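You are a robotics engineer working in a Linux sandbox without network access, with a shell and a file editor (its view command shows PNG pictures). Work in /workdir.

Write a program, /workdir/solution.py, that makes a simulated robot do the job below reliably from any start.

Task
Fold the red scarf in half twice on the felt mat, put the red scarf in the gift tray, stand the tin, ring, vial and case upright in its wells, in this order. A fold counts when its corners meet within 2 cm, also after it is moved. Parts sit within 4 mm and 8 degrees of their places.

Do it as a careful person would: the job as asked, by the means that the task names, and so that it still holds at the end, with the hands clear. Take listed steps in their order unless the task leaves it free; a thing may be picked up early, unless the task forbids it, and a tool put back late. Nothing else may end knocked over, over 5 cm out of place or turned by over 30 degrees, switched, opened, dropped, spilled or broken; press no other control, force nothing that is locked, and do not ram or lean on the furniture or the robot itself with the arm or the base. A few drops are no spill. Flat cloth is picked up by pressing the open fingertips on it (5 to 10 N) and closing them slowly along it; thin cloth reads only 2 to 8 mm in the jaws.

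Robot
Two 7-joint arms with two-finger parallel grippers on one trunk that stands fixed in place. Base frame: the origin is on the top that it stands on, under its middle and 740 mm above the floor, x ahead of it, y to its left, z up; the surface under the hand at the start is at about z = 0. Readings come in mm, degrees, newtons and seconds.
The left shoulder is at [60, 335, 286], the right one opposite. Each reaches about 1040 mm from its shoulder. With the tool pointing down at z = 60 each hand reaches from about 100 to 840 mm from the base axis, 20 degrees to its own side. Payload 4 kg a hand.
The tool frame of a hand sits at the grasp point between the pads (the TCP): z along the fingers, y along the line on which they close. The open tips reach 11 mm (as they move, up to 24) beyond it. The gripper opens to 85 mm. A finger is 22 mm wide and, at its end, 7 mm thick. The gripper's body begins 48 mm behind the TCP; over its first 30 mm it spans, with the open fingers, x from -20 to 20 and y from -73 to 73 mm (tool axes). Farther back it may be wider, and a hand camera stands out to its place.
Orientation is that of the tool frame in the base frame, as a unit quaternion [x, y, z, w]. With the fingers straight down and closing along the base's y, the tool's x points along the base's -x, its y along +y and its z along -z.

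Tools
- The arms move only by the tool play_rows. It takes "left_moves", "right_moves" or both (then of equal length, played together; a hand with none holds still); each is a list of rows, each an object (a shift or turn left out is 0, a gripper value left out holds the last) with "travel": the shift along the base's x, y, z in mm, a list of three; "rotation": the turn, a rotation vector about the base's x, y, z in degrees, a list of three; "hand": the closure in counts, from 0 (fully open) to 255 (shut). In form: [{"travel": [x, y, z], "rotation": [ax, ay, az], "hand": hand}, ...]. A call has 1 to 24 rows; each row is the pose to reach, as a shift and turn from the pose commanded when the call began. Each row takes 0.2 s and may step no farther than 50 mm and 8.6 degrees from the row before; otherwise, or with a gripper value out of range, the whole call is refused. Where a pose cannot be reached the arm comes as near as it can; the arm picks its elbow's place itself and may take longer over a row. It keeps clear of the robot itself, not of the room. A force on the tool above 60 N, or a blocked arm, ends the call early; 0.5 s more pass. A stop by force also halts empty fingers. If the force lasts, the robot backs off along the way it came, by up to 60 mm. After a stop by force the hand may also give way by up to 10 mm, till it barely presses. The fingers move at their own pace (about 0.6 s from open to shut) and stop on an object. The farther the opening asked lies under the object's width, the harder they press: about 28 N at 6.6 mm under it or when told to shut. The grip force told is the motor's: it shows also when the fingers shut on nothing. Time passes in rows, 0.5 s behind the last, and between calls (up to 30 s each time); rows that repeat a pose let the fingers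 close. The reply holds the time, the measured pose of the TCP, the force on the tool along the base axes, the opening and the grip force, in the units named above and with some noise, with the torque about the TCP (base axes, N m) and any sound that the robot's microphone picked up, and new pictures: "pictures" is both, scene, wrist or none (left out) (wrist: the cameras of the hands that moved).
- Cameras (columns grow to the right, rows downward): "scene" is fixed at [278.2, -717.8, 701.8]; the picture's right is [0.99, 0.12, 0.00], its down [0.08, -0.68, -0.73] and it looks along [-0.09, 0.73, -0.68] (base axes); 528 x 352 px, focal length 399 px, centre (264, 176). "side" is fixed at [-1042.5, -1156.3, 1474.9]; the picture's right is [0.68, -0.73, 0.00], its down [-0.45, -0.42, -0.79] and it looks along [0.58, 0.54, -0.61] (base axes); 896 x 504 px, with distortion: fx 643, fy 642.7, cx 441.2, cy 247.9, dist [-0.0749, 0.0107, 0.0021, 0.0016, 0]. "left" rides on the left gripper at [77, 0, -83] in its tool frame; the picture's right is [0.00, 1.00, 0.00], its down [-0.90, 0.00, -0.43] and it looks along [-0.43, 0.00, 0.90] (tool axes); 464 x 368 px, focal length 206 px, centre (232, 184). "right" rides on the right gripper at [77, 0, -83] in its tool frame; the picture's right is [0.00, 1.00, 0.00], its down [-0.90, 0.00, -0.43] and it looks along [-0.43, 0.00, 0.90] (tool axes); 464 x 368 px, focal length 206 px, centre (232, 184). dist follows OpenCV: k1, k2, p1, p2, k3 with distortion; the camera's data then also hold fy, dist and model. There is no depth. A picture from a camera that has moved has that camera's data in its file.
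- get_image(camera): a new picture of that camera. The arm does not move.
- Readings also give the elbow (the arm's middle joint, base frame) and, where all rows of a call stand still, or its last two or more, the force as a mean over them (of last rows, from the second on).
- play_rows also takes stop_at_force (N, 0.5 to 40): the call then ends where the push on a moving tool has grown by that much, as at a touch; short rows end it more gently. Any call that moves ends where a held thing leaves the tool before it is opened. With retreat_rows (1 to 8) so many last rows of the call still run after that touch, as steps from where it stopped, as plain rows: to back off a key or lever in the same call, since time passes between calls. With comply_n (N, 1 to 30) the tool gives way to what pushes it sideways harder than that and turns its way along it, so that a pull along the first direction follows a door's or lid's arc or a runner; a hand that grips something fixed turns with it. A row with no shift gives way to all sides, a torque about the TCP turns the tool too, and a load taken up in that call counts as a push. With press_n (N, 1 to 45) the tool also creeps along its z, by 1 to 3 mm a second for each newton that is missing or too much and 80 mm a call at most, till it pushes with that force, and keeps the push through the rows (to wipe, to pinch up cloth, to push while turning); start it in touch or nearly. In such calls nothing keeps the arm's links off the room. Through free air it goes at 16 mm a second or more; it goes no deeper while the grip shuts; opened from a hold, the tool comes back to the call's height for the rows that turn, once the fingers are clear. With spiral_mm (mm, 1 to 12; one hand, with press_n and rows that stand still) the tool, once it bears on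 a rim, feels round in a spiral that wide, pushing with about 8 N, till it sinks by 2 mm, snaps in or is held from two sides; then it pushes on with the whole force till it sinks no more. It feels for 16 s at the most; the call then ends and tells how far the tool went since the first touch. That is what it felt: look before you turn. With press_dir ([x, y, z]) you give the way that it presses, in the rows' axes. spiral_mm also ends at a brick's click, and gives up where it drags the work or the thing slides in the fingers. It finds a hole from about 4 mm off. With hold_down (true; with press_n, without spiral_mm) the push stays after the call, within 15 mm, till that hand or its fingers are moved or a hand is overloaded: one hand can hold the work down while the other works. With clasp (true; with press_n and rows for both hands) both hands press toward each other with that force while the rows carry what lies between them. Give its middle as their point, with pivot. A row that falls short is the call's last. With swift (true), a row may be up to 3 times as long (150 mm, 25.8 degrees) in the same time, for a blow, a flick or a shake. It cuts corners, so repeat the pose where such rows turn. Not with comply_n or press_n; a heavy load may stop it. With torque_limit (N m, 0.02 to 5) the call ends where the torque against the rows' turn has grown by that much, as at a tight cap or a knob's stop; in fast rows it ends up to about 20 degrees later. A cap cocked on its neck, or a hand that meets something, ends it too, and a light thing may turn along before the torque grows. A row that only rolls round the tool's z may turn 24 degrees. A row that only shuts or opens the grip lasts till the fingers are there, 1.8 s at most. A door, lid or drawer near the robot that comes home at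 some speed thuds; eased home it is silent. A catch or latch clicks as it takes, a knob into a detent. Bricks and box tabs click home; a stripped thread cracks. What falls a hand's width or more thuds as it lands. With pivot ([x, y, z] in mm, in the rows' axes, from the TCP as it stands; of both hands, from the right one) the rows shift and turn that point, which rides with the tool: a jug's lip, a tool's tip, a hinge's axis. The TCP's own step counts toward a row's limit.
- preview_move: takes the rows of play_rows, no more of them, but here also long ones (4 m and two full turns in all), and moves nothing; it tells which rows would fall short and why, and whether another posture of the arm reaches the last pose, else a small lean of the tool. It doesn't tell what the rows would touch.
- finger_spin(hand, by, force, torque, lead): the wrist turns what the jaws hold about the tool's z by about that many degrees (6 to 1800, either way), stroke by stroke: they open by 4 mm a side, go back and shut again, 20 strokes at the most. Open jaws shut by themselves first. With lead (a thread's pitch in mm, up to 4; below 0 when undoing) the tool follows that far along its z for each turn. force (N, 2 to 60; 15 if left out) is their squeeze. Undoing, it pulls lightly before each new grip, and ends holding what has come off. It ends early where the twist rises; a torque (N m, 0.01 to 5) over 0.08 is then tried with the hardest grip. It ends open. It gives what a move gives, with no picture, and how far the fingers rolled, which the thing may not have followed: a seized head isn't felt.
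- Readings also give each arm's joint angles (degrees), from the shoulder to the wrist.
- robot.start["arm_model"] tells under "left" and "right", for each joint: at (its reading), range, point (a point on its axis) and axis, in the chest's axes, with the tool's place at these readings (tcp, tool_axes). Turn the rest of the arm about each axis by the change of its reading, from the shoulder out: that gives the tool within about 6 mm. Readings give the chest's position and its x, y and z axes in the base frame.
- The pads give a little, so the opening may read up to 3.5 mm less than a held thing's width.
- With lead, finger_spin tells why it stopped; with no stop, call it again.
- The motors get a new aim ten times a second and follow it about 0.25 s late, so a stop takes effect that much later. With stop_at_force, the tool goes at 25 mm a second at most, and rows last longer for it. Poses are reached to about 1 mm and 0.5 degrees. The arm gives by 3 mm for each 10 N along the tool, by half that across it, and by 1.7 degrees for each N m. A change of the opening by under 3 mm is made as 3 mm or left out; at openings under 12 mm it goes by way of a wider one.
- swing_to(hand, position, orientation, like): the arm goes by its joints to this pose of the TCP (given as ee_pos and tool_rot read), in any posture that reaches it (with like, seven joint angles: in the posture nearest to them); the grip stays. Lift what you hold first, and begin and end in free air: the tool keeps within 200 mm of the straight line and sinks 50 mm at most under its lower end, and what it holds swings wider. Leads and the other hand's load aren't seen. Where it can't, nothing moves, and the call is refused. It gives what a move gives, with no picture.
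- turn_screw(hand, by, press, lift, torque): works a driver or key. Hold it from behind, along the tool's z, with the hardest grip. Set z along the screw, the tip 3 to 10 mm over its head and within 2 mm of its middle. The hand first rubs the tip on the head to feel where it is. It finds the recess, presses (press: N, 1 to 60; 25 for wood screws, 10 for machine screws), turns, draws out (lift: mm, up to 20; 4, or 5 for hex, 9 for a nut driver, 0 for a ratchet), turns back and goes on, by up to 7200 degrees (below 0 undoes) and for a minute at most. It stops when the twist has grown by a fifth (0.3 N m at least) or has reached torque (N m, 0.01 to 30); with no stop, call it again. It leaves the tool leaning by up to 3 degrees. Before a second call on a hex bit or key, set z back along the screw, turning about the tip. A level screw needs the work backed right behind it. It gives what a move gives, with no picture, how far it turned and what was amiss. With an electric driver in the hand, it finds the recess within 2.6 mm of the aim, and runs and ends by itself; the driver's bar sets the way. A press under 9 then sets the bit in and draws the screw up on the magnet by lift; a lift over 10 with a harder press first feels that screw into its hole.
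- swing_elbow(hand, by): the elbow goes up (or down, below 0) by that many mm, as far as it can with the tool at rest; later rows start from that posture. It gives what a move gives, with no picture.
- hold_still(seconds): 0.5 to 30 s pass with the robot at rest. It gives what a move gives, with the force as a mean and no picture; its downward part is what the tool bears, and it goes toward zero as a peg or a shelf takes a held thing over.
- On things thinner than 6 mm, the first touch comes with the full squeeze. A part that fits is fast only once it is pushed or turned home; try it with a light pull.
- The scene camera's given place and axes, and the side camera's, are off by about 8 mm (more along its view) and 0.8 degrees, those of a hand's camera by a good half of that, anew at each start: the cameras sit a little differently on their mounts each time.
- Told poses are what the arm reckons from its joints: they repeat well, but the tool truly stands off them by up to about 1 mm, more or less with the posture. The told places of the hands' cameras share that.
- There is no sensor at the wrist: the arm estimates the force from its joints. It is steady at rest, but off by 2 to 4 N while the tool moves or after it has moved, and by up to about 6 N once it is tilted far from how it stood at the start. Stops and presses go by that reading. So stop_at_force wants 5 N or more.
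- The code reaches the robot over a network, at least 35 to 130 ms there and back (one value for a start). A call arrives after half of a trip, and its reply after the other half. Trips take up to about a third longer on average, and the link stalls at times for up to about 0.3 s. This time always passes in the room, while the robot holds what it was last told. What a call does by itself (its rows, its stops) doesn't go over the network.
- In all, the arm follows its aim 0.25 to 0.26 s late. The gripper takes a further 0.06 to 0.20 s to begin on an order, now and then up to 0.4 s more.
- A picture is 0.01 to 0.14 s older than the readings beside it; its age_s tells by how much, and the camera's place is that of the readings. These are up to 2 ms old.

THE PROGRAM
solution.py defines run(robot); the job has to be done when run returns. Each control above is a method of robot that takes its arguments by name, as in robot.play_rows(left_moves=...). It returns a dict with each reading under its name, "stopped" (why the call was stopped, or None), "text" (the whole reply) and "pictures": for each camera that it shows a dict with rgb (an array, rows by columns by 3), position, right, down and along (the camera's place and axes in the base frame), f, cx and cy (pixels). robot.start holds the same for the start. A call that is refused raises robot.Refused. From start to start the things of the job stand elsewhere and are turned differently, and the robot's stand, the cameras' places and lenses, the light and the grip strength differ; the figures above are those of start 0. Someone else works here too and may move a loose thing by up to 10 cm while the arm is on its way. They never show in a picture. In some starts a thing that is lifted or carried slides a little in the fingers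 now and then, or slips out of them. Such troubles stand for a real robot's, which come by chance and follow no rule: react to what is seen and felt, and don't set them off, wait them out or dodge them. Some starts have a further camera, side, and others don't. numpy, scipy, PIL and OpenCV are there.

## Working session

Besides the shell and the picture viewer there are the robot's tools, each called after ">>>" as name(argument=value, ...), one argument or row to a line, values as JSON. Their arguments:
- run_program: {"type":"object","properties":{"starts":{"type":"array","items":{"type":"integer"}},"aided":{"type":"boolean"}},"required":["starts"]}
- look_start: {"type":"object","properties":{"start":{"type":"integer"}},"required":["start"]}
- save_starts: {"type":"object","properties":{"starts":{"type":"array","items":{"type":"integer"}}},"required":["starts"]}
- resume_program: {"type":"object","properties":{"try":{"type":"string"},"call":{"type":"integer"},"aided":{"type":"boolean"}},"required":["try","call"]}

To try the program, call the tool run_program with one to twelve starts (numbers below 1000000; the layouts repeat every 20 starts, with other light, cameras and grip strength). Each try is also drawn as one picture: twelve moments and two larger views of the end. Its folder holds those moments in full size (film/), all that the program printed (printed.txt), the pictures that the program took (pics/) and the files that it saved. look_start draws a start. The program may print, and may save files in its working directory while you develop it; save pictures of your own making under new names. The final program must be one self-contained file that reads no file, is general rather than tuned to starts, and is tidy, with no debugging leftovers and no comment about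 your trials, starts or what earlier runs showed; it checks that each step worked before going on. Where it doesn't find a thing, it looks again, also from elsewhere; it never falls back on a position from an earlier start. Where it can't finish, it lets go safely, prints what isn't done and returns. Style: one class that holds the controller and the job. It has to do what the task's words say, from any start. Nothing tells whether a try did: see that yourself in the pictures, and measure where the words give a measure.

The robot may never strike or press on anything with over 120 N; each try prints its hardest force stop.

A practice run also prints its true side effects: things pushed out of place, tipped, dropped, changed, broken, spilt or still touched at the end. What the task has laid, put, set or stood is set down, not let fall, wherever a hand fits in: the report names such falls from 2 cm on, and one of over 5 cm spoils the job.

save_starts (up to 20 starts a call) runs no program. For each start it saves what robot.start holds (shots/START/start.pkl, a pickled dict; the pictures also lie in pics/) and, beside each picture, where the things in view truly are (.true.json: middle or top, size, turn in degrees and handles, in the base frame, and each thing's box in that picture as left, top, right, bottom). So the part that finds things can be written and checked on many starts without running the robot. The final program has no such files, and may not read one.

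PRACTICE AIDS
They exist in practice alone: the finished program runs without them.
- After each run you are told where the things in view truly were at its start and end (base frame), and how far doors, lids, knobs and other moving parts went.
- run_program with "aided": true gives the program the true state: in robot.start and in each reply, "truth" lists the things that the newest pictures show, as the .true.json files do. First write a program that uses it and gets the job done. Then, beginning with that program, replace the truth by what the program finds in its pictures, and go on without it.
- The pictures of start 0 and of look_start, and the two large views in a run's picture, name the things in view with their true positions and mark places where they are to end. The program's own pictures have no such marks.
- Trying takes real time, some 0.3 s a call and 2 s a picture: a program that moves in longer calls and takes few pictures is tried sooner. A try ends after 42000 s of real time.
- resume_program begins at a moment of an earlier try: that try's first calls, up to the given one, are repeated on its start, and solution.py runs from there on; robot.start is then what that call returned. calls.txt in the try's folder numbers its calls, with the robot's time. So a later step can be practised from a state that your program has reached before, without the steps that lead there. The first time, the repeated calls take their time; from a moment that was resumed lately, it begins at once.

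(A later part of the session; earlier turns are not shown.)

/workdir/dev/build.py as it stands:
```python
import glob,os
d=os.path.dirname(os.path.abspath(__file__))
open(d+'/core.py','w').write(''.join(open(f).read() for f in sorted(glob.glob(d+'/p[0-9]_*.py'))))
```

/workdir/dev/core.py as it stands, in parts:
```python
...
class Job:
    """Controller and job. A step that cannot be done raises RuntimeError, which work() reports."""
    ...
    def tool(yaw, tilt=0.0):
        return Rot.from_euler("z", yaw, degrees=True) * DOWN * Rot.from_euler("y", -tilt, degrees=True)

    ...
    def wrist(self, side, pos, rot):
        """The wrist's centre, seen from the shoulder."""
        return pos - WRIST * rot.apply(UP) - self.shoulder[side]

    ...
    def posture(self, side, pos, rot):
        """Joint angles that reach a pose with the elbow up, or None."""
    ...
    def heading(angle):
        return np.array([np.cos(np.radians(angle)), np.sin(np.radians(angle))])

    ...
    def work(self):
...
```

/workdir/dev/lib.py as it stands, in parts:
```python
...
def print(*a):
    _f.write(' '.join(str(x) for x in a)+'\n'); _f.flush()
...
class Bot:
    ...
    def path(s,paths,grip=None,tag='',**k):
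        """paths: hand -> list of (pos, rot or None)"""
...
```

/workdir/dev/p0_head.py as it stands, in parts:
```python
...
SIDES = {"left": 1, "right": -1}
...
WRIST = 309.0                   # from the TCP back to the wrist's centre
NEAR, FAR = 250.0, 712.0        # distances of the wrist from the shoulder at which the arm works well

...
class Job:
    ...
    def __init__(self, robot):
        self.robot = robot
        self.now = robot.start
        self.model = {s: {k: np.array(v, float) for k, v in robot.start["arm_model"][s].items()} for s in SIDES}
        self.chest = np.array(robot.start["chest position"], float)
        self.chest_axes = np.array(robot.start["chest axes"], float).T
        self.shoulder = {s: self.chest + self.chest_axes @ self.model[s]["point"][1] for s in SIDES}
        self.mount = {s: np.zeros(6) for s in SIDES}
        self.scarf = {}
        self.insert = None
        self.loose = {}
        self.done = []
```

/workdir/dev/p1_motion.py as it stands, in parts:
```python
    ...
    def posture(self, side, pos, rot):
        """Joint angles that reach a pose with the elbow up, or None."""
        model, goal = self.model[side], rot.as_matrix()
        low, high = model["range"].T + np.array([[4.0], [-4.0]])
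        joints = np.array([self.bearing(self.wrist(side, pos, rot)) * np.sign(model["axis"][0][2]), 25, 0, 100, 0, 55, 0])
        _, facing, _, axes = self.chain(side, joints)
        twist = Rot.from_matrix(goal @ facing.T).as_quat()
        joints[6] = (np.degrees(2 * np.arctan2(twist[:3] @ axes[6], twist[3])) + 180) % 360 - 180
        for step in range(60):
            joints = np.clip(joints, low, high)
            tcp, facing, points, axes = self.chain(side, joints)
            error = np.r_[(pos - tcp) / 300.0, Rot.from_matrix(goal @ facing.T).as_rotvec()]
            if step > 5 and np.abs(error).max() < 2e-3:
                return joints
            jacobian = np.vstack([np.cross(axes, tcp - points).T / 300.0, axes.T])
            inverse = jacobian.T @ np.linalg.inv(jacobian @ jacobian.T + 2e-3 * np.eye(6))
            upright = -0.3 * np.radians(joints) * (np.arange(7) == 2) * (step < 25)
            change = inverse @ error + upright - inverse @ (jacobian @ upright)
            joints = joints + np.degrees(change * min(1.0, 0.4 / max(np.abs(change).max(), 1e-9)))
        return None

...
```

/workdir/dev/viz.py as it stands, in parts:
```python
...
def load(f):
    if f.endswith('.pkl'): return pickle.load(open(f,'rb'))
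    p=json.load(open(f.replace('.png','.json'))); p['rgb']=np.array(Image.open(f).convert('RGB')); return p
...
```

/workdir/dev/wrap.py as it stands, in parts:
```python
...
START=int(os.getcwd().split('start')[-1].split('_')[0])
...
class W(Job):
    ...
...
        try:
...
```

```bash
            elif x['name'] in NAMES.values() or (x['name']=='gift tray' and 'centre' in x): d=f" {x['name'].split()[-1]}{ri(x['centre'])}y{x['yaw']:.0f}t{x['tilt']:.0f}"
            else: continue
            if s.last.get(x['name'])!=d: line+=d; s.last[x['name']]=d
        log(line,*[l for l in o['text'].split('\n') if not l.startswith(('clock','left_','right_','chest','left joints allow','right joints allow','left mean','right mean','picture'))])
        for cam,p in (o.get('pictures') or {}).items():
            f=f'v{s.n:03d}_{tag}_{cam}'; Image.fromarray(np.asarray(p['rgb'],np.uint8)).save(f+'.png')
            pickle.dump({**{a:b for a,b in p.items() if a!='rgb'},'ee':o.get(cam+'_ee_pos'),'rot':o.get(cam+'_tool_rot'),'w':o.get(cam+'_width'),'truth':s.truth,'mount':s.mount.get(cam),'insert':s.insert,'done':list(s.done)},open(f+'.pkl','wb'))
        return o
    def corners(s): return np.array(s.truth['red scarf']['own_corners']) if 'red scarf' in s.truth else None
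    def spread(s,name):
        C=s.corners()
        if C is None: return
        t=s.truth['red scarf']; D=max(np.linalg.norm(C[i]-C[j]) for i in range(4) for j in range(i))
        log('R',name,ri(C[:,:2]-C[:,:2].mean(0)),'z',ri(C[:,2]),'max',round(D),'top',round(t['top_z']),'op',t['lies_open'])
    def study_scarf(s,side,views):
        super().study_scarf(side,views); log('R scarf',side,r1(s.scarf[side]),'mount',r1(s.mount[side]))
    def pinch(s,spots,*a):
        if len(spots)==1 and a[0]>80 and s.corners() is not None:
            (p,yaw),=spots.values(); log('R spot',ri(s.turned(s.corners()[:,:2]-p,-yaw)))
        super().pinch(spots,*a); log('R pinch',{h:s.width(h) for h in spots})
    def fold_once(s):
        O,a=super().fold_once(); C=s.corners()
        if C is not None: log('R lay1',ri(C[:,:2]-O),'d',ri((C[0]-C[3])[:2]),ri((C[1]-C[2])[:2]))
        return O,a
    def flip_shift(s,far,near,*a):
        r=super().flip_shift(far,near,*a); log('R seen',r1(far),r1(near),'shift',r1(r)); return r
    def fold_again(s,*a):
        r=super().fold_again(*a); s.spread('flip'); return r
    def stow_scarf(s,*a):
        try: super().stow_scarf(*a)
        finally: s.spread('tray')
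    def measure_wells(s):
        super().measure_wells(); log('R insert',r1(s.insert),s.truth.get('gift tray',{}).get('centre'))
    def plan(s,name,*a):
        r=super().plan(name,*a); log('R plan',name,ri(a[0][:2]),ri(r)); return r
    def report(s,name,view,expected,pose,support):
        t=s.truth.get(NAMES[name])
        log('R',sys._getframe(1).f_code.co_name,name,'seen',r1(pose-expected),round(support,2),*(['true',r1(np.array(t['centre'])-[0,0,PARTS[name][1]/2]-expected[:3]),'tilt',t['tilt'],'yaw',t['yaw']] if t else []))
    def stand(s,name):
        try: super().stand(name)
        finally:
            t=s.truth.get(NAMES[name]); tr=s.truth.get('gift tray')
            if t and tr: log('R END',name,ri(np.array(t['centre'])-np.r_[np.array(tr['centre'][:2])+[PARTS[name][2],-107],8+PARTS[name][1]/2]),'tilt',t['tilt'],'yaw',t['yaw'])
    def let_go(s):
        log('R FAIL',traceback.format_exc().strip().split('\n')[-1]); super().let_go()
    def parts_only(s):
        try:
            s.survey(); s.measure_wells()
            for name in PARTS: s.stand(name); s.done.append(name)
            s.rise('right',220.)
        except (RuntimeError,s.robot.Refused) as e: s.let_go(); print(e)
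E
python3 dev/build.py && python3 -c "
import sys; sys.path.insert(0,'dev'); import core" && cat > solution.py <<'E'
import sys; sys.path.insert(0,'/workdir/dev')
from wrap import *
def run(robot):
    W(robot).work()
E
cat > /tmp/t4.py <<'E'
import sys,pickle,json,time; sys.path.insert(0,'/workdir/dev')
from core import *
NAMES=dict(tin='hair pin tin',ring='wooden scarf ring',vial='glitter vial',case='brooch case')
class R: pass
for s in range(20):
    r=R(); r.start=pickle.load(open(f'/workdir/shots/{s}/start.pkl','rb')); j=Job(r); th={}
    for c in ['scene','side','left','right']:
        try: th.update({x['name']:x for x in json.load(open(f'/workdir/shots/{s}/pics/000_{c}.true.json'))['things'] if 'centre' in x})
        except: pass
    c=np.array(th['red scarf']['centre'][:2]); j.insert=np.r_[c+[-108,-537],0,0,0,0]
    j.loose={n:np.r_[th[f]['centre'][:2],0,0,0,th[f]['yaw'] if n=='case' else 0] for n,f in NAMES.items()}
    out=[]; t=time.time()
    for n in PARTS:
        p=j.loose[n]; y,d,tl=j.plan(n,p,[]); H=j.holding(n,p[:3],y,tl); G=j.holding(n,np.r_[j.well(n),8],d,tl)
        out.append(f"{n} {p[:2].astype(int)} y{y%360:.0f} d{d:.0f} t{tl} c{j.crowding(n,*H):.0f} s{j.strain('right',*H):.0f},{j.strain('right',*G):.0f} {'' if j.posture('right',*H) is not None else 'NOIK'}{'' if j.posture('right',*G) is not None else 'NOIK2'}"); del j.loose[n]
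    print(s,' | '.join(out),round(time.time()-t,1))
    st=j.stance('right',*H); q=j.from_stance('right',st); assert np.allclose(q[0],H[0]) and (q[1]*H[1].inv()).magnitude()<1e-6
E
python3 /tmp/t4.py
```

```text
/dev/vda        252G  4.4G   77G   6% /
      3 out of reach, approached as far as the arm can: row 1 (row 1: the arm would meet the other arm; short by 16.0 mm and 0.0 degrees)
      1 out of reach, approached as far as the arm can: row 3 (row 3: the arm would meet the robot's body; short by 6.0 mm and 5.0 degrees)
      1 out of reach, approached as far as the arm can: row 3 (row 3: the arm would meet the robot's body; short by 42.0 mm and 0.0 degrees)
      1 out of reach, approached as far as the arm can: row 22 (row 22: the arm would meet the other arm; short by 23.0 mm and 0.0 degrees)
      1 out of reach, approached as far as the arm can: row 22 (row 22: the arm would meet the other arm; short by 21.0 mm and 0.0 degrees)
] top24 op0.97 stopped in row 5 (left hand): the held thing left the tool; the commanded pose is now the measured one
] top22 op0.46 stopped in row 4 (left hand): the held thing left the tool; the commanded pose is now the measured one
] top18 op0.97 stopped in row 4 (left hand): the held thing left the tool; the commanded pose is now the measured one
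 top24 op0.97 stopped in row 6 (right hand): the held thing left the tool; the commanded pose is now the measured one
[21  swing_to] REFUSED it found no way there; nothing moved
[21  swing_to] REFUSED it found no way there; nothing moved
000_left.json
000_left.png
000_right.json
000_right.png
000_scene.json
2.9G	runs
0 tin [  81 -224] y270 d180 t27 c0 s0,0 NOIK | ring [ 187 -309] y195 d180 t21 c0 s0,0 NOIK | vial [ 101 -143] y270 d180 t9 c0 s0,0 NOIK | case [ 392 -306] y227 d180 t6 c0 s0,0 NOIK2 0.5
1 tin [ 217 -318] y210 d180 t18 c0 s0,0 NOIK | ring [ 302 -301] y270 d180 t3 c0 s0,0 NOIK | vial [ 503 -315] y270 d180 t0 c0 s0,0 NOIK2 | case [ 396 -309] y281 d180 t9 c0 s0,0 NOIK2 0.4
2 tin [ 545 -533] y270 d180 t0 c0 s0,0  | ring [ 162 -542] y90 d180 t3 c0 s0,0 NOIK | vial [ 370 -502] y270 d180 t6 c0 s0,0 NOIK2 | case [ 302 -531] y279 d180 t18 c0 s0,0 NOIK 0.4
3 tin [  21 -241] y270 d180 t30 c0 s0,0 NOIK | ring [ 322 -288] y270 d180 t0 c0 s0,0  | vial [ 374 -270] y270 d180 t0 c0 s0,0 NOIK2 | case [ 108 -138] y282 d180 t9 c0 s0,0 NOIKNOIK2 0.5
4 tin [ 566 -609] y255 d180 t0 c0 s0,0  | ring [ 144 -638] y90 d180 t0 c0 s0,0  | vial [ 202 -559] y270 d180 t0 c0 s0,0 NOIK2 | case [ 487 -625] y251 d180 t6 c0 s0,0 NOIK2 0.5
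5 tin [ 571 -369] y270 d180 t0 c0 s0,0  | ring [ 125 -100] y270 d180 t0 c0 s0,0 NOIK | vial [ 258 -361] y135 d180 t9 c0 s0,0 NOIK | case [ 419 -350] y284 d180 t6 c0 s0,0 NOIK2 0.4
6 tin [ 269 -767] y270 d180 t0 c0 s0,0  | ring [ 412 -722] y270 d180 t0 c0 s0,0  | vial [  91 -730] y90 d180 t0 c0 s0,0  | case [ 123 -661] y90 d180 t0 c0 s0,0  0.4
7 tin [ 210 -329] y195 d180 t18 c0 s0,0 NOIK | ring [ 321 -326] y270 d180 t0 c0 s0,0  | vial [ 134 -225] y240 d180 t21 c0 s0,0 NOIK | case [ 548 -322] y235 d180 t6 c0 s0,0 NOIK2 0.3
8 tin [ 267 -333] y225 d180 t9 c0 s0,0 NOIK | ring [  85 -215] y270 d180 t24 c0 s0,0 NOIK | vial [ 419 -371] y270 d180 t0 c0 s0,0 NOIK2 | case [ 506 -316] y285 d180 t6 c0 s0,0 NOIK2 0.3
9 tin [  11 -748] y90 d180 t0 c0 s0,0  | ring [ 230 -786] y270 d180 t0 c0 s0,0  | vial [  86 -677] y90 d180 t0 c0 s0,0  | case [ 464 -746] y269 d180 t0 c0 s0,0  0.3
10 tin [ 593 -300] y270 d180 t0 c0 s0,0  | ring [ 355 -286] y270 d180 t0 c0 s0,0  | vial [ 115 -228] y255 d180 t24 c0 s0,0 NOIK | case [ 450 -291] y288 d180 t6 c0 s0,0 NOIK2 0.3
11 tin [ 389 -616] y270 d180 t0 c0 s0,0  | ring [ 167 -580] y270 d180 t0 c0 s0,0  | vial [ 100 -637] y90 d180 t0 c0 s0,0 NOIK2 | case [ 513 -626] y129 d180 t6 c0 s0,0 NOIK2 0.4
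12 tin [  75 -614] y90 d180 t0 c0 s0,0  | ring [ 369 -690] y270 d180 t0 c0 s0,0  | vial [ 469 -695] y270 d180 t0 c0 s0,0 NOIK2 | case [ 290 -664] y259 d180 t6 c0 s0,0 NOIK2 0.4
13 tin [ 490 -626] y270 d180 t0 c0 s0,0  | ring [ 248 -629] y270 d180 t0 c0 s0,0  | vial [ 131 -597] y90 d180 t0 c0 s0,0 NOIK2 | case [ 358 -616] y274 d180 t6 c0 s0,0 NOIK2 0.4
14 tin [ 150 -597] y90 d180 t0 c0 s0,0  | ring [ 526 -609] y270 d180 t0 c0 s0,0  | vial [ 460 -618] y270 d180 t0 c0 s0,0 NOIK2 | case [ 389 -598] y246 d180 t9 c0 s0,0 NOIK2 0.3
15 tin [  44 -629] y90 d180 t0 c0 s0,0  | ring [ 260 -647] y270 d180 t0 c0 s0,0  | vial [ 366 -710] y240 d180 t0 c0 s0,0 NOIK2 | case [ 429 -690] y267 d180 t6 c0 s0,0 NOIK2 0.3
16 tin [ 237 -346] y165 d180 t12 c0 s0,0 NOIK | ring [ 433 -378] y270 d180 t0 c0 s0,0  | vial [ 605 -348] y270 d180 t3 c0 s0,0 NOIK2 | case [ 329 -384] y121 d180 t12 c0 s0,0 NOIK2 0.3
17 tin [ 338 -333] y270 d180 t0 c0 s0,0  | ring [ 109 -187] y270 d180 t18 c0 s0,0 NOIK | vial [ 527 -282] y270 d180 t0 c0 s0,0 NOIK2 | case [ 194 -327] y217 d180 t24 c0 s0,0 NOIK 0.4
18 tin [ 373 -303] y270 d180 t0 c0 s0,0  | ring [ 189 -349] y165 d180 t21 c0 s0,0 NOIK | vial [ 449 -348] y270 d180 t6 c0 s0,0 NOIK2 | case [ 179 -275] y204 d180 t21 c1 s0,0 NOIK 0.4
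19 tin [ 191 -636] y270 d180 t0 c0 s0,0  | ring [ 418 -670] y270 d180 t0 c0 s0,0  | vial [  38 -625] y90 d180 t0 c0 s0,0 NOIK2 | case [ 319 -651] y236 d180 t6 c0 s0,0 NOIK2 0.4
```

```bash
cd /workdir && cat > /tmp/t5.py <<'E'
import sys,pickle; sys.path.insert(0,'/workdir/dev')
from core import *
np.set_printoptions(precision=1,suppress=True,linewidth=200)
class R: pass
for s in (0,4,9):
    r=R(); r.start=pickle.load(open(f'/workdir/shots/{s}/start.pkl','rb')); j=Job(r); m=j.model['right']
    print(m['range'].tolist(),j.shoulder,m['point'][0])
    for az in (-90,0,45):
        for d in range(235,290,3):
            p=np.r_[j.shoulder['right'][:2]+d*j.heading(az),30]; q=j.posture('right',p,j.tool(az+180))
            if q is not None: print(az,d,np.linalg.norm(j.wrist('right',p,j.tool(az+180))).round(),q); break
E
python3 /tmp/t5.py; grep -h -o "q\[[^]]*\]" runs/02*/log.txt | awk -F, '{print $4}' | sort -n | uniq -c | tail -5
```

```text
[[-175.0, 175.0], [-126.0, 126.0], [-175.0, 175.0], [2.0, 145.0], [-175.0, 175.0], [-117.0, 117.0], [-175.0, 175.0]] {'left': array([ 59.5, 335.3, 285.8]), 'right': array([  57.2, -334.6,  285.8])} [  60.  -330.  -128.3]
-90 256 261.0 [-91.1  30.1  -0.1 140.8   0.4   9.1   0.6]
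0 265 270.0 [ -1.4  30.1  -0.1 140.5   0.4   9.3   0.9]
45 265 270.0 [ 44.3  30.   -0.1 141.    0.4   9.    0.2]
[[-175.0, 175.0], [-126.0, 126.0], [-175.0, 175.0], [2.0, 145.0], [-175.0, 175.0], [-117.0, 117.0], [-175.0, 175.0]] {'left': array([ 63.9, 333.4, 285.7]), 'right': array([  55.3, -332.8,  285.7])} [  60.  -330.  -128.3]
-90 259 264.0 [-91.4  30.1  -0.1 140.6   0.4   9.3   0.9]
0 265 270.0 [ -1.1  30.1  -0.1 140.8   0.4   9.1   0.5]
45 265 270.0 [ 44.8  30.   -0.1 141.    0.4   9.   -0.4]
[[-175.0, 175.0], [-126.0, 126.0], [-175.0, 175.0], [2.0, 145.0], [-175.0, 175.0], [-117.0, 117.0], [-175.0, 175.0]] {'left': array([ 62.8, 334.5, 285.7]), 'right': array([  55.9, -333.5,  285.7])} [  60.  -330.  -128.3]
-90 256 261.0 [-91.3  30.   -0.1 141.    0.4   9.    0.8]
0 265 270.0 [ -1.2  30.1  -0.1 140.8   0.4   9.2   0.6]
45 265 270.0 [ 44.7  30.   -0.1 141.    0.4   9.   -0.2]
      7 141
     11 142
      3 143
      2 144
      4 145
```

```bash
cd /workdir && python3 - <<'E'
p='dev/p0_head.py'; s=open(p).read()
s=s.replace("NEAR, FAR = 250.0, 712.0","NEAR, FAR = 258.0, 712.0")
s=s.replace("""{s: self.chest + self.chest_axes @ self.model[s]["point"][1] for s in SIDES}""","""{s: self.chest + self.chest_axes @ (self.model[s]["point"][0] * (1, 1, 0)) for s in SIDES}""")
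open(p,'w').write(s)
p='dev/p1_motion.py'; s=open(p).read()
s=s.replace("np.array([[4.0], [-4.0]])","np.array([[1.5], [-1.5]])")
open(p,'w').write(s)
E
python3 dev/build.py; python3 /tmp/t4.py | grep -c NOIK; python3 /tmp/t4.py | head -4
cat > solution.py <<'E'
import sys; sys.path.insert(0,'/workdir/dev')
from wrap import *
def run(robot):
    b=W(robot)
    b.parts_only() if START>=720 else b.work()
E
```

```text
0
0 tin [  81 -224] y270 d180 t30 c0 s0,0  | ring [ 187 -309] y195 d180 t24 c0 s0,0  | vial [ 101 -143] y270 d180 t12 c0 s0,0  | case [ 392 -306] y227 d180 t9 c0 s0,0  0.4
1 tin [ 217 -318] y195 d180 t18 c0 s0,0  | ring [ 302 -301] y240 d180 t3 c0 s0,0  | vial [ 503 -315] y270 d180 t0 c0 s0,0  | case [ 396 -309] y281 d180 t9 c0 s0,0  0.4
2 tin [ 545 -533] y270 d180 t0 c0 s0,0  | ring [ 162 -542] y105 d180 t3 c0 s0,0  | vial [ 370 -502] y270 d180 t9 c0 s0,0  | case [ 302 -531] y99 d180 t18 c0 s0,0  0.4
3 tin [  21 -241] y270 d180 t33 c0 s0,0  | ring [ 322 -288] y270 d180 t0 c0 s0,0  | vial [ 374 -270] y270 d180 t0 c0 s0,0  | case [ 108 -138] y282 d180 t12 c1 s0,0  0.4
```

>>> run_program(
  starts=[0,2,4,9,12,16,720,723,726,730,737,738],
  aided=true,
)

```text
start 0: the program ran to its end; ended at 471 s after 231 calls; force stops 0; side effects: none; picture: runs/027_start0/film.png
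truly, at the start (base frame, mm): red scarf middle [400.0, 353.0, 3.0], its own corners [[220.0, 533.0, 3.0], [220.0, 173.0, 3.0], [580.0, 173.0, 3.0], [580.0, 533.0, 3.0]], 100% lying open; felt mat top [460.0, 373.0, 3.0], turned 90.0 degrees; gift tray top [292.0, -37.0, 4.0], turned 90.0 degrees; hair pin tin middle [81.0, -224.0, 13.0], turned -163.0 degrees; wooden scarf ring middle [187.0, -309.0, 13.0], turned 4.0 degrees; glitter vial middle [101.0, -143.0, 21.0], turned -26.0 degrees; brooch case middle [392.0, -306.0, 15.0], turned -133.0 degrees; small wicker basket middle [504.0, -78.0, 20.0], turned -91.0 degrees; gift tray middle [292.0, -77.0, 15.0], turned -90.0 degrees; bare hair stick middle [232.0, -446.0, 22.0], turned -90.0 degrees
truly, at the end (base frame, mm): red scarf middle [305.0, -50.0, 15.0], its own corners [[384.0, -131.0, 20.0], [357.0, -115.0, 4.0], [372.0, -124.0, 10.0], [368.0, -121.0, 11.0]], 20% lying open; felt mat top [460.0, 373.0, 3.0], turned 90.0 degrees; gift tray top [293.0, -39.0, 4.0], turned 90.0 degrees; hair pin tin middle [367.0, -186.0, 21.0], turned 137.0 degrees; wooden scarf ring middle [308.0, -185.0, 21.0], turned -14.0 degrees; glitter vial middle [101.0, -143.0, 21.0], turned -26.0 degrees; brooch case middle [392.0, -306.0, 15.0], turned -133.0 degrees; gift tray middle [293.0, -79.0, 15.0], turned -90.0 degrees; folded teal t-shirt middle [345.0, 768.0, 31.0], turned -89.0 degrees; folded teal t-shirt middle [355.0, 772.0, 10.0], turned -91.0 degrees
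Stopped: the ring does not keep still. Not done: ring, vial, case.

start 2: the program ran to its end; ended at 325 s after 168 calls; force stops 0; side effects: none; picture: runs/027_start2/film.png
truly, at the start (base frame, mm): red scarf middle [400.0, 153.0, 3.0], its own corners [[220.0, 333.0, 3.0], [220.0, -27.0, 3.0], [580.0, -27.0, 3.0], [580.0, 333.0, 3.0]], 100% lying open; felt mat top [460.0, 173.0, 3.0], turned 90.0 degrees; gift tray top [292.0, -237.0, 4.0], turned 90.0 degrees; hair pin tin middle [545.0, -533.0, 13.0], turned -57.0 degrees; wooden scarf ring middle [162.0, -542.0, 13.0], turned -142.0 degrees; glitter vial middle [370.0, -502.0, 21.0], turned 82.0 degrees; brooch case middle [302.0, -531.0, 15.0], turned -171.0 degrees; gift tray middle [292.0, -277.0, 15.0], turned -90.0 degrees; small wicker basket middle [531.0, -291.0, 20.0], turned -88.0 degrees; bare hair stick middle [232.0, -646.0, 22.0], turned -90.0 degrees; bare hair stick middle [232.0, -684.0, 22.0], turned -90.0 degrees; stick rest middle [210.0, -685.0, 11.0], turned -90.0 degrees; bare hair stick middle [232.0, -722.0, 22.0], turned -90.0 degrees; hair stick pattern card middle [619.0, -845.0, 133.0], turned -90.0 degrees
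truly, at the end (base frame, mm): red scarf middle [300.0, -243.0, 12.0], its own corners [[375.0, -322.0, 11.0], [362.0, -309.0, 4.0], [363.0, -310.0, 4.0], [361.0, -317.0, 10.0]], 22% lying open; felt mat top [460.0, 173.0, 3.0], turned 90.0 degrees; gift tray top [293.0, -239.0, 4.0], turned 90.0 degrees; hair pin tin middle [366.0, -386.0, 21.0], turned -146.0 degrees; wooden scarf ring middle [162.0, -542.0, 13.0], turned -142.0 degrees; glitter vial middle [370.0, -502.0, 21.0], turned 82.0 degrees; brooch case middle [302.0, -531.0, 15.0], turned -171.0 degrees; bare hair stick middle [232.0, -646.0, 22.0], turned -90.0 degrees; bare hair stick middle [232.0, -684.0, 22.0], turned -90.0 degrees; stick rest middle [210.0, -685.0, 11.0], turned -90.0 degrees; bare hair stick middle [232.0, -722.0, 22.0], turned -90.0 degrees; gift tray middle [293.0, -279.0, 15.0], turned -90.0 degrees; spacer bead middle [160.0, -830.0, 8.0], turned -90.0 degrees; pearl bead middle [210.0, -830.0, 11.0], turned -90.0 degrees; pearl bead middle [260.0, -830.0, 11.0], turned -90.0 degrees; folded teal t-shirt middle [345.0, 568.0, 31.0], turned -89.0 degrees
Stopped: the ring does not keep still. Not done: ring, vial, case.

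start 4: the program ran to its end; ended at 271 s after 132 calls; force stops 0; side effects: none; picture: runs/027_start4/film.png
truly, at the start (base frame, mm): red scarf middle [400.0, 53.0, 3.0], its own corners [[220.0, 233.0, 3.0], [220.0, -127.0, 3.0], [580.0, -127.0, 3.0], [580.0, 233.0, 3.0]], 100% lying open; felt mat top [460.0, 73.0, 3.0], turned 90.0 degrees; gift tray top [292.0, -337.0, 4.0], turned 90.0 degrees; hair pin tin middle [566.0, -609.0, 13.0], turned 148.0 degrees; wooden scarf ring middle [144.0, -638.0, 13.0], turned 179.0 degrees; glitter vial middle [202.0, -559.0, 21.0], turned -104.0 degrees; brooch case middle [487.0, -625.0, 15.0], turned 161.0 degrees; bare hair stick middle [232.0, -784.0, 22.0], turned -90.0 degrees; bare hair stick middle [232.0, -746.0, 22.0], turned -90.0 degrees; bare hair stick middle [232.0, -822.0, 22.0], turned -90.0 degrees; stick rest middle [210.0, -785.0, 11.0], turned -90.0 degrees; pearl bead middle [210.0, -930.0, 11.0], turned -90.0 degrees; pearl bead middle [260.0, -930.0, 11.0], turned -90.0 degrees; spacer bead middle [160.0, -930.0, 8.0], turned -90.0 degrees; bead tray middle [210.0, -1030.0, 5.0], turned -90.0 degrees; small wicker basket middle [498.0, -390.0, 20.0], turned -91.0 degrees
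truly, at the end (base frame, mm): red scarf middle [303.0, -326.0, 15.0], its own corners [[377.0, -256.0, 6.0], [312.0, -325.0, 4.0], [369.0, -263.0, 4.0], [374.0, -261.0, 7.0]], 20% lying open; felt mat top [460.0, 73.0, 3.0], turned 90.0 degrees; gift tray top [293.0, -341.0, 4.0], turned 89.0 degrees; hair pin tin middle [364.0, -489.0, 21.0], turned 56.0 degrees; wooden scarf ring middle [144.0, -638.0, 13.0], turned 179.0 degrees; glitter vial middle [202.0, -559.0, 21.0], turned -104.0 degrees; brooch case middle [487.0, -625.0, 15.0], turned 161.0 degrees; small wicker basket middle [491.0, -357.0, 22.0], turned -94.0 degrees; folded teal t-shirt middle [345.0, 468.0, 31.0], turned -89.0 degrees; folded teal t-shirt middle [355.0, 472.0, 10.0], turned -91.0 degrees
Stopped: the tin is not in sight. Not done: tin, ring, vial, case.

start 9: the program ran to its end; ended at 313 s after 165 calls; force stops 0; side effects: none; picture: runs/027_start9/film.png
truly, at the start (base frame, mm): red scarf middle [350.0, -97.0, 3.0], its own corners [[170.0, 83.0, 3.0], [170.0, -277.0, 3.0], [530.0, -277.0, 3.0], [530.0, 83.0, 3.0]], 100% lying open; felt mat top [410.0, -77.0, 3.0], turned 90.0 degrees; gift tray top [242.0, -487.0, 4.0], turned 90.0 degrees; hair pin tin middle [11.0, -748.0, 13.0], turned 102.0 degrees; wooden scarf ring middle [230.0, -786.0, 13.0], turned 177.0 degrees; glitter vial middle [86.0, -677.0, 21.0], turned -39.0 degrees; brooch case middle [464.0, -746.0, 15.0], turned -91.0 degrees; bare hair stick middle [182.0, -896.0, 22.0], turned -90.0 degrees; bare hair stick middle [182.0, -934.0, 22.0], turned -90.0 degrees; stick rest middle [160.0, -935.0, 11.0], turned -90.0 degrees; bare hair stick middle [182.0, -972.0, 22.0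], turned -90.0 degrees; gift tray middle [242.0, -527.0, 15.0], turned -90.0 degrees; pearl bead middle [210.0, -1080.0, 11.0], turned -90.0 degrees; pearl bead middle [160.0, -1080.0, 11.0], turned -90.0 degrees; spacer bead middle [110.0, -1080.0, 8.0], turned -90.0 degrees
truly, at the end (base frame, mm): red scarf middle [254.0, -480.0, 13.0], its own corners [[332.0, -407.0, 18.0], [327.0, -417.0, 4.0], [328.0, -402.0, 12.0], [323.0, -418.0, 9.0]], 21% lying open; felt mat top [410.0, -77.0, 3.0], turned 90.0 degrees; gift tray top [248.0, -487.0, 4.0], turned 89.0 degrees; hair pin tin middle [319.0, -635.0, 21.0], turned -169.0 degrees; wooden scarf ring middle [261.0, -633.0, 21.0], turned 86.0 degrees; glitter vial middle [218.0, -633.0, 29.0], turned 52.0 degrees; brooch case middle [168.0, -633.0, 23.0], turned -180.0 degrees; gift tray middle [248.0, -527.0, 15.0], turned -91.0 degrees; bare hair stick middle [182.0, -896.0, 22.0], turned -90.0 degrees; folded teal t-shirt middle [295.0, 318.0, 31.0], turned -89.0 degrees; folded teal t-shirt middle [305.0, 322.0, 10.0], turned -91.0 degrees; bare hair stick middle [182.0, -934.0, 22.0], turned -90.0 degrees; stick rest middle [160.0, -935.0, 11.0], turned -90.0 degrees; small wicker basket middle [462.0, -536.0, 20.0], turned -96.0 degrees; bare hair stick middle [182.0, -972.0, 22.0], turned -90.0 degrees; teal t-shirt middle [598.0, 402.0, 40.0], its own corners (two of the hem, then the upper outer ends) [[519.0, 397.0, 9.0], [591.0, 406.0, 9.0], [647.0, 304.0, 9.0], [543.0, 479.0, 9.0]], the middle of its top edge [682.0, 380.0, 13.0], 20% lying open
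The scarf lies folded in the tray and the four parts stand in their wells.

start 12: the program ran to its end; ended at 233 s after 115 calls; force stops 0; side effects: none; picture: runs/027_start12/film.png
truly, at the start (base frame, mm): red scarf middle [350.0, 3.0, 3.0], its own corners [[170.0, 183.0, 3.0], [170.0, -177.0, 3.0], [530.0, -177.0, 3.0], [530.0, 183.0, 3.0]], 100% lying open; felt mat top [410.0, 23.0, 3.0], turned 90.0 degrees; gift tray top [242.0, -387.0, 4.0], turned 90.0 degrees; hair pin tin middle [75.0, -614.0, 13.0], turned 163.0 degrees; wooden scarf ring middle [369.0, -690.0, 13.0], turned 30.0 degrees; glitter vial middle [469.0, -695.0, 21.0], turned -77.0 degrees; brooch case middle [290.0, -664.0, 15.0], turned -11.0 degrees; bare hair stick middle [182.0, -796.0, 22.0], turned -90.0 degrees; bare hair stick middle [182.0, -834.0, 22.0], turned -90.0 degrees; bare hair stick middle [182.0, -872.0, 22.0], turned -90.0 degrees; stick rest middle [160.0, -835.0, 11.0], turned -90.0 degrees; pearl bead middle [210.0, -980.0, 11.0], turned -90.0 degrees; pearl bead middle [160.0, -980.0, 11.0], turned -90.0 degrees; spacer bead middle [110.0, -980.0, 8.0], turned -90.0 degrees; bead tray middle [160.0, -1080.0, 5.0], turned -90.0 degrees; gift tray middle [242.0, -427.0, 15.0], turned -90.0 degrees
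truly, at the end (base frame, mm): red scarf middle [255.0, -371.0, 13.0], its own corners [[326.0, -305.0, 5.0], [325.0, -307.0, 4.0], [327.0, -306.0, 6.0], [324.0, -311.0, 9.0]], 20% lying open; felt mat top [410.0, 23.0, 3.0], turned 90.0 degrees; gift tray top [243.0, -390.0, 4.0], turned 90.0 degrees; hair pin tin middle [316.0, -537.0, 21.0], turned -107.0 degrees; wooden scarf ring middle [369.0, -690.0, 13.0], turned 30.0 degrees; glitter vial middle [469.0, -695.0, 21.0], turned -77.0 degrees; brooch case middle [290.0, -664.0, 15.0], turned -11.0 degrees; small wicker basket middle [457.0, -438.0, 20.0], turned -92.0 degrees; folded teal t-shirt middle [295.0, 418.0, 31.0], turned -89.0 degrees; folded teal t-shirt middle [305.0, 422.0, 10.0], turned -91.0 degrees; teal t-shirt middle [598.0, 502.0, 40.0], its own corners (two of the hem, then the upper outer ends) [[519.0, 497.0, 9.0], [591.0, 506.0, 9.0], [647.0, 404.0, 9.0], [543.0, 579.0, 9.0]], the middle of its top edge [682.0, 480.0, 13.0], 20% lying open; wicker basket middle [595.0, 493.0, 45.0], turned -90.0 degrees
Stopped: the tin is not in sight. Not done: tin, ring, vial, case.

start 16: the program ran to its end; ended at 198 s after 101 calls; force stops 0; side effects: none; picture: runs/027_start16/film.png
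truly, at the start (base frame, mm): red scarf middle [400.0, 303.0, 3.0], its own corners [[220.0, 483.0, 3.0], [220.0, 123.0, 3.0], [580.0, 123.0, 3.0], [580.0, 483.0, 3.0]], 100% lying open; felt mat top [460.0, 323.0, 3.0], turned 90.0 degrees; gift tray top [292.0, -87.0, 4.0], turned 90.0 degrees; hair pin tin middle [237.0, -346.0, 13.0], turned -85.0 degrees; wooden scarf ring middle [433.0, -378.0, 13.0], turned 1.0 degrees; glitter vial middle [605.0, -348.0, 21.0], turned -138.0 degrees; brooch case middle [329.0, -384.0, 15.0], turned 121.0 degrees; small wicker basket middle [496.0, -137.0, 20.0], turned -90.0 degrees; gift tray middle [292.0, -127.0, 15.0], turned -90.0 degrees; bare hair stick middle [232.0, -496.0, 22.0], turned -90.0 degrees; bare hair stick middle [232.0, -534.0, 22.0], turned -90.0 degrees
truly, at the end (base frame, mm): red scarf middle [305.0, -92.0, 11.0], its own corners [[376.0, -176.0, 7.0], [362.0, -155.0, 5.0], [371.0, -170.0, 4.0], [368.0, -164.0, 9.0]], 22% lying open; felt mat top [460.0, 323.0, 3.0], turned 90.0 degrees; gift tray top [293.0, -89.0, 4.0], turned 90.0 degrees; hair pin tin middle [367.0, -236.0, 21.0], turned -56.0 degrees; wooden scarf ring middle [433.0, -378.0, 13.0], turned 1.0 degrees; glitter vial middle [605.0, -348.0, 21.0], turned -138.0 degrees; brooch case middle [329.0, -384.0, 15.0], turned 121.0 degrees; small wicker basket middle [496.0, -137.0, 20.0], turned -90.0 degrees; folded teal t-shirt middle [345.0, 718.0, 31.0], turned -89.0 degrees; folded teal t-shirt middle [355.0, 722.0, 10.0], turned -91.0 degrees
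Stopped: the tin is not in sight. Not done: tin, ring, vial, case.

start 720: the program ran to its end; ended at 210 s after 116 calls; force stops 0; side effects: none; picture: runs/027_start720/film.png
truly, at the start (base frame, mm): red scarf middle [400.0, 353.0, 3.0], its own corners [[220.0, 533.0, 3.0], [220.0, 173.0, 3.0], [580.0, 173.0, 3.0], [580.0, 533.0, 3.0]], 100% lying open; felt mat top [460.0, 373.0, 3.0], turned 90.0 degrees; gift tray top [292.0, -37.0, 4.0], turned 90.0 degrees; hair pin tin middle [81.0, -224.0, 13.0], turned -163.0 degrees; wooden scarf ring middle [187.0, -309.0, 13.0], turned 4.0 degrees; glitter vial middle [101.0, -143.0, 21.0], turned -26.0 degrees; brooch case middle [392.0, -306.0, 15.0], turned -133.0 degrees; small wicker basket middle [504.0, -78.0, 20.0], turned -91.0 degrees; gift tray middle [292.0, -77.0, 15.0], turned -90.0 degrees; bare hair stick middle [232.0, -446.0, 22.0], turned -90.0 degrees
truly, at the end (base frame, mm): red scarf middle [400.0, 353.0, 3.0], its own corners [[220.0, 533.0, 3.0], [220.0, 173.0, 3.0], [580.0, 173.0, 3.0], [580.0, 533.0, 3.0]], 100% lying open; felt mat top [460.0, 373.0, 3.0], turned 90.0 degrees; gift tray top [292.0, -38.0, 4.0], turned 90.0 degrees; hair pin tin middle [366.0, -185.0, 21.0], turned 107.0 degrees; wooden scarf ring middle [309.0, -184.0, 21.0], turned -42.0 degrees; glitter vial middle [258.0, -177.0, 27.0], turned -140.0 degrees; brooch case middle [216.0, -185.0, 23.0], turned -180.0 degrees; gift tray middle [292.0, -78.0, 15.0], turned -90.0 degrees; bare hair stick middle [232.0, -446.0, 22.0], turned -90.0 degrees; bare hair stick middle [232.0, -484.0, 22.0], turned -90.0 degrees; stick rest middle [210.0, -485.0, 11.0], turned -90.0 degrees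; small wicker basket middle [504.0, -78.0, 20.0], turned -91.0 degrees; bare hair stick middle [232.0, -522.0, 22.0], turned -90.0 degrees; folded teal t-shirt middle [345.0, 768.0, 31.0], turned -89.0 degrees; folded teal t-shirt middle [355.0, 772.0, 10.0], turned -91.0 degrees

start 723: the program ran to its end; ended at 177 s after 108 calls; force stops 0; side effects: none; picture: runs/027_start723/film.png
truly, at the start (base frame, mm): red scarf middle [400.0, 353.0, 3.0], its own corners [[220.0, 533.0, 3.0], [220.0, 173.0, 3.0], [580.0, 173.0, 3.0], [580.0, 533.0, 3.0]], 100% lying open; felt mat top [460.0, 373.0, 3.0], turned 90.0 degrees; gift tray top [292.0, -37.0, 4.0], turned 90.0 degrees; hair pin tin middle [21.0, -241.0, 13.0], turned 1.0 degrees; wooden scarf ring middle [322.0, -288.0, 13.0], turned 91.0 degrees; glitter vial middle [374.0, -270.0, 21.0], turned -58.0 degrees; brooch case middle [108.0, -138.0, 15.0], turned 102.0 degrees; small wicker basket middle [523.0, -125.0, 20.0], turned -90.0 degrees; gift tray middle [292.0, -77.0, 15.0], turned -90.0 degrees; bare hair stick middle [232.0, -446.0, 22.0], turned -90.0 degrees; bare hair stick middle [232.0, -484.0, 22.0], turned -90.0 degrees
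truly, at the end (base frame, mm): red scarf middle [400.0, 353.0, 3.0], its own corners [[220.0, 533.0, 3.0], [220.0, 173.0, 3.0], [580.0, 173.0, 3.0], [580.0, 533.0, 3.0]], 100% lying open; felt mat top [460.0, 373.0, 3.0], turned 90.0 degrees; gift tray top [293.0, -39.0, 4.0], turned 90.0 degrees; hair pin tin middle [367.0, -185.0, 21.0], turned -88.0 degrees; wooden scarf ring middle [308.0, -184.0, 21.0], turned 16.0 degrees; glitter vial middle [265.0, -184.0, 29.0], turned -146.0 degrees; brooch case middle [215.0, -184.0, 23.0], turned 0.0 degrees; gift tray middle [293.0, -79.0, 15.0], turned -90.0 degrees; bare hair stick middle [232.0, -446.0, 22.0], turned -90.0 degrees; bare hair stick middle [232.0, -484.0, 22.0], turned -90.0 degrees; stick rest middle [210.0, -485.0, 11.0], turned -90.0 degrees; small wicker basket middle [523.0, -125.0, 20.0], turned -90.0 degrees; bare hair stick middle [232.0, -522.0, 22.0], turned -90.0 degrees; folded teal t-shirt middle [345.0, 768.0, 31.0], turned -89.0 degrees; folded teal t-shirt middle [355.0, 772.0, 10.0], turned -91.0 degrees

start 726: the program ran to its end; ended at 123 s after 65 calls; force stops 0; side effects: none; picture: runs/027_start726/film.png
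truly, at the start (base frame, mm): red scarf middle [400.0, -47.0, 3.0], its own corners [[220.0, 133.0, 3.0], [220.0, -227.0, 3.0], [580.0, -227.0, 3.0], [580.0, 133.0, 3.0]], 100% lying open; felt mat top [460.0, -27.0, 3.0], turned 90.0 degrees; gift tray top [292.0, -437.0, 4.0], turned 90.0 degrees; hair pin tin middle [270.0, -767.0, 13.0], turned 86.0 degrees; wooden scarf ring middle [413.0, -722.0, 13.0], turned 141.0 degrees; glitter vial middle [91.0, -730.0, 21.0], turned -140.0 degrees; brooch case middle [123.0, -661.0, 15.0], turned 90.0 degrees; bare hair stick middle [232.0, -846.0, 22.0], turned -90.0 degrees; bare hair stick middle [232.0, -884.0, 22.0], turned -90.0 degrees; stick rest middle [210.0, -885.0, 11.0], turned -90.0 degrees; bare hair stick middle [232.0, -922.0, 22.0], turned -90.0 degrees; spacer bead middle [160.0, -1030.0, 8.0], turned -90.0 degrees; pearl bead middle [210.0, -1030.0, 11.0], turned -90.0 degrees; pearl bead middle [260.0, -1030.0, 11.0], turned -90.0 degrees
truly, at the end (base frame, mm): red scarf middle [400.0, -47.0, 3.0], its own corners [[220.0, 133.0, 3.0], [220.0, -227.0, 3.0], [580.0, -227.0, 3.0], [580.0, 133.0, 3.0]], 100% lying open; felt mat top [460.0, -27.0, 3.0], turned 90.0 degrees; gift tray top [293.0, -440.0, 4.0], turned 90.0 degrees; hair pin tin middle [367.0, -588.0, 21.0], turned -5.0 degrees; wooden scarf ring middle [413.0, -722.0, 13.0], turned 141.0 degrees; glitter vial middle [91.0, -730.0, 21.0], turned -140.0 degrees; brooch case middle [123.0, -661.0, 15.0], turned 90.0 degrees; folded teal t-shirt middle [345.0, 368.0, 31.0], turned -89.0 degrees; small wicker basket middle [496.0, -487.0, 20.0], turned -90.0 degrees; folded teal t-shirt middle [355.0, 372.0, 10.0], turned -91.0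 degrees
the tin is not in sight

start 730: the program ran to its end; ended at 116 s after 63 calls; force stops 0; side effects: none; picture: runs/027_start730/film.png
truly, at the start (base frame, mm): red scarf middle [400.0, 353.0, 3.0], its own corners [[220.0, 533.0, 3.0], [220.0, 173.0, 3.0], [580.0, 173.0, 3.0], [580.0, 533.0, 3.0]], 100% lying open; felt mat top [460.0, 373.0, 3.0], turned 90.0 degrees; gift tray top [292.0, -37.0, 4.0], turned 90.0 degrees; hair pin tin middle [593.0, -300.0, 13.0], turned 20.0 degrees; wooden scarf ring middle [355.0, -286.0, 13.0], turned 100.0 degrees; glitter vial middle [115.0, -228.0, 21.0], turned -153.0 degrees; brooch case middle [450.0, -291.0, 15.0], turned 18.0 degrees; small wicker basket middle [512.0, -85.0, 20.0], turned -89.0 degrees; gift tray middle [292.0, -77.0, 15.0], turned -90.0 degrees; bare hair stick middle [232.0, -446.0, 22.0], turned -90.0 degrees
truly, at the end (base frame, mm): red scarf middle [400.0, 353.0, 3.0], its own corners [[220.0, 533.0, 3.0], [220.0, 173.0, 3.0], [580.0, 173.0, 3.0], [580.0, 533.0, 3.0]], 100% lying open; felt mat top [460.0, 373.0, 3.0], turned 90.0 degrees; gift tray top [292.0, -40.0, 4.0], turned 90.0 degrees; hair pin tin middle [365.0, -187.0, 21.0], turned -70.0 degrees; wooden scarf ring middle [355.0, -286.0, 13.0], turned 100.0 degrees; glitter vial middle [115.0, -228.0, 21.0], turned -153.0 degrees; brooch case middle [450.0, -291.0, 15.0], turned 18.0 degrees; small wicker basket middle [512.0, -85.0, 20.0], turned -89.0 degrees; folded teal t-shirt middle [345.0, 768.0, 31.0], turned -89.0 degrees; folded teal t-shirt middle [355.0, 772.0, 10.0], turned -91.0 degrees
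the tin is not in sight

start 737: the program ran to its end; ended at 191 s after 115 calls; force stops 0; side effects: none; picture: runs/027_start737/film.png
truly, at the start (base frame, mm): red scarf middle [400.0, 353.0, 3.0], its own corners [[220.0, 533.0, 3.0], [220.0, 173.0, 3.0], [580.0, 173.0, 3.0], [580.0, 533.0, 3.0]], 100% lying open; felt mat top [460.0, 373.0, 3.0], turned 90.0 degrees; gift tray top [292.0, -37.0, 4.0], turned 90.0 degrees; hair pin tin middle [339.0, -333.0, 13.0], turned 129.0 degrees; wooden scarf ring middle [109.0, -187.0, 13.0], turned 130.0 degrees; glitter vial middle [527.0, -282.0, 21.0], turned -107.0 degrees; brooch case middle [194.0, -327.0, 15.0], turned -143.0 degrees; small wicker basket middle [516.0, -85.0, 20.0], turned -87.0 degrees; gift tray middle [292.0, -77.0, 15.0], turned -90.0 degrees; bare hair stick middle [232.0, -446.0, 22.0], turned -90.0 degrees; bare hair stick middle [232.0, -484.0, 22.0], turned -90.0 degrees
truly, at the end (base frame, mm): red scarf middle [400.0, 353.0, 3.0], its own corners [[220.0, 533.0, 3.0], [220.0, 173.0, 3.0], [580.0, 173.0, 3.0], [580.0, 533.0, 3.0]], 100% lying open; felt mat top [460.0, 373.0, 3.0], turned 90.0 degrees; gift tray top [292.0, -38.0, 4.0], turned 89.0 degrees; hair pin tin middle [365.0, -185.0, 21.0], turned 39.0 degrees; wooden scarf ring middle [307.0, -183.0, 21.0], turned 43.0 degrees; glitter vial middle [263.0, -184.0, 29.0], turned 167.0 degrees; brooch case middle [213.0, -183.0, 23.0], turned 180.0 degrees; gift tray middle [292.0, -78.0, 15.0], turned -91.0 degrees; bare hair stick middle [232.0, -446.0, 22.0], turned -90.0 degrees; bare hair stick middle [232.0, -484.0, 22.0], turned -90.0 degrees; stick rest middle [210.0, -485.0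, 11.0], turned -90.0 degrees; small wicker basket middle [516.0, -85.0, 20.0], turned -87.0 degrees; folded teal t-shirt middle [345.0, 768.0, 31.0], turned -89.0 degrees; bare hair stick middle [232.0, -522.0, 22.0], turned -90.0 degrees; folded teal t-shirt middle [355.0, 772.0, 10.0], turned -91.0 degrees

start 738: the program ran to its end; ended at 178 s after 106 calls; force stops 0; side effects: none; picture: runs/027_start738/film.png
truly, at the start (base frame, mm): red scarf middle [350.0, 353.0, 3.0], its own corners [[170.0, 533.0, 3.0], [170.0, 173.0, 3.0], [530.0, 173.0, 3.0], [530.0, 533.0, 3.0]], 100% lying open; felt mat top [410.0, 373.0, 3.0], turned 90.0 degrees; gift tray top [242.0, -38.0, 4.0], turned 90.0 degrees; hair pin tin middle [373.0, -304.0, 13.0], turned -97.0 degrees; wooden scarf ring middle [189.0, -349.0, 13.0], turned 143.0 degrees; glitter vial middle [449.0, -348.0, 21.0], turned 24.0 degrees; brooch case middle [179.0, -275.0, 15.0], turned -66.0 degrees; small wicker basket middle [482.0, -86.0, 20.0], turned -90.0 degrees; bare hair stick middle [182.0, -447.0, 22.0], turned -90.0 degrees; gift tray middle [242.0, -78.0, 15.0], turned -90.0 degrees; hair stick pattern card middle [569.0, -645.0, 133.0], turned -90.0 degrees; bare hair stick middle [182.0, -485.0, 22.0], turned -90.0 degrees; stick rest middle [160.0, -485.0, 11.0], turned -90.0 degrees; bare hair stick middle [182.0, -523.0, 22.0], turned -90.0 degrees
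truly, at the end (base frame, mm): red scarf middle [350.0, 353.0, 3.0], its own corners [[170.0, 533.0, 3.0], [170.0, 173.0, 3.0], [530.0, 173.0, 3.0], [530.0, 533.0, 3.0]], 100% lying open; felt mat top [410.0, 373.0, 3.0], turned 90.0 degrees; gift tray top [241.0, -37.0, 4.0], turned 89.0 degrees; hair pin tin middle [312.0, -183.0, 21.0], turned 168.0 degrees; wooden scarf ring middle [255.0, -183.0, 21.0], turned 165.0 degrees; glitter vial middle [449.0, -348.0, 21.0], turned 24.0 degrees; brooch case middle [179.0, -275.0, 15.0], turned -66.0 degrees; small wicker basket middle [482.0, -86.0, 20.0], turned -90.0 degrees; folded teal t-shirt middle [295.0, 768.0, 31.0], turned -89.0 degrees; folded teal t-shirt middle [305.0, 772.0, 10.0], turned -91.0 degrees
the ring is not in sight
```

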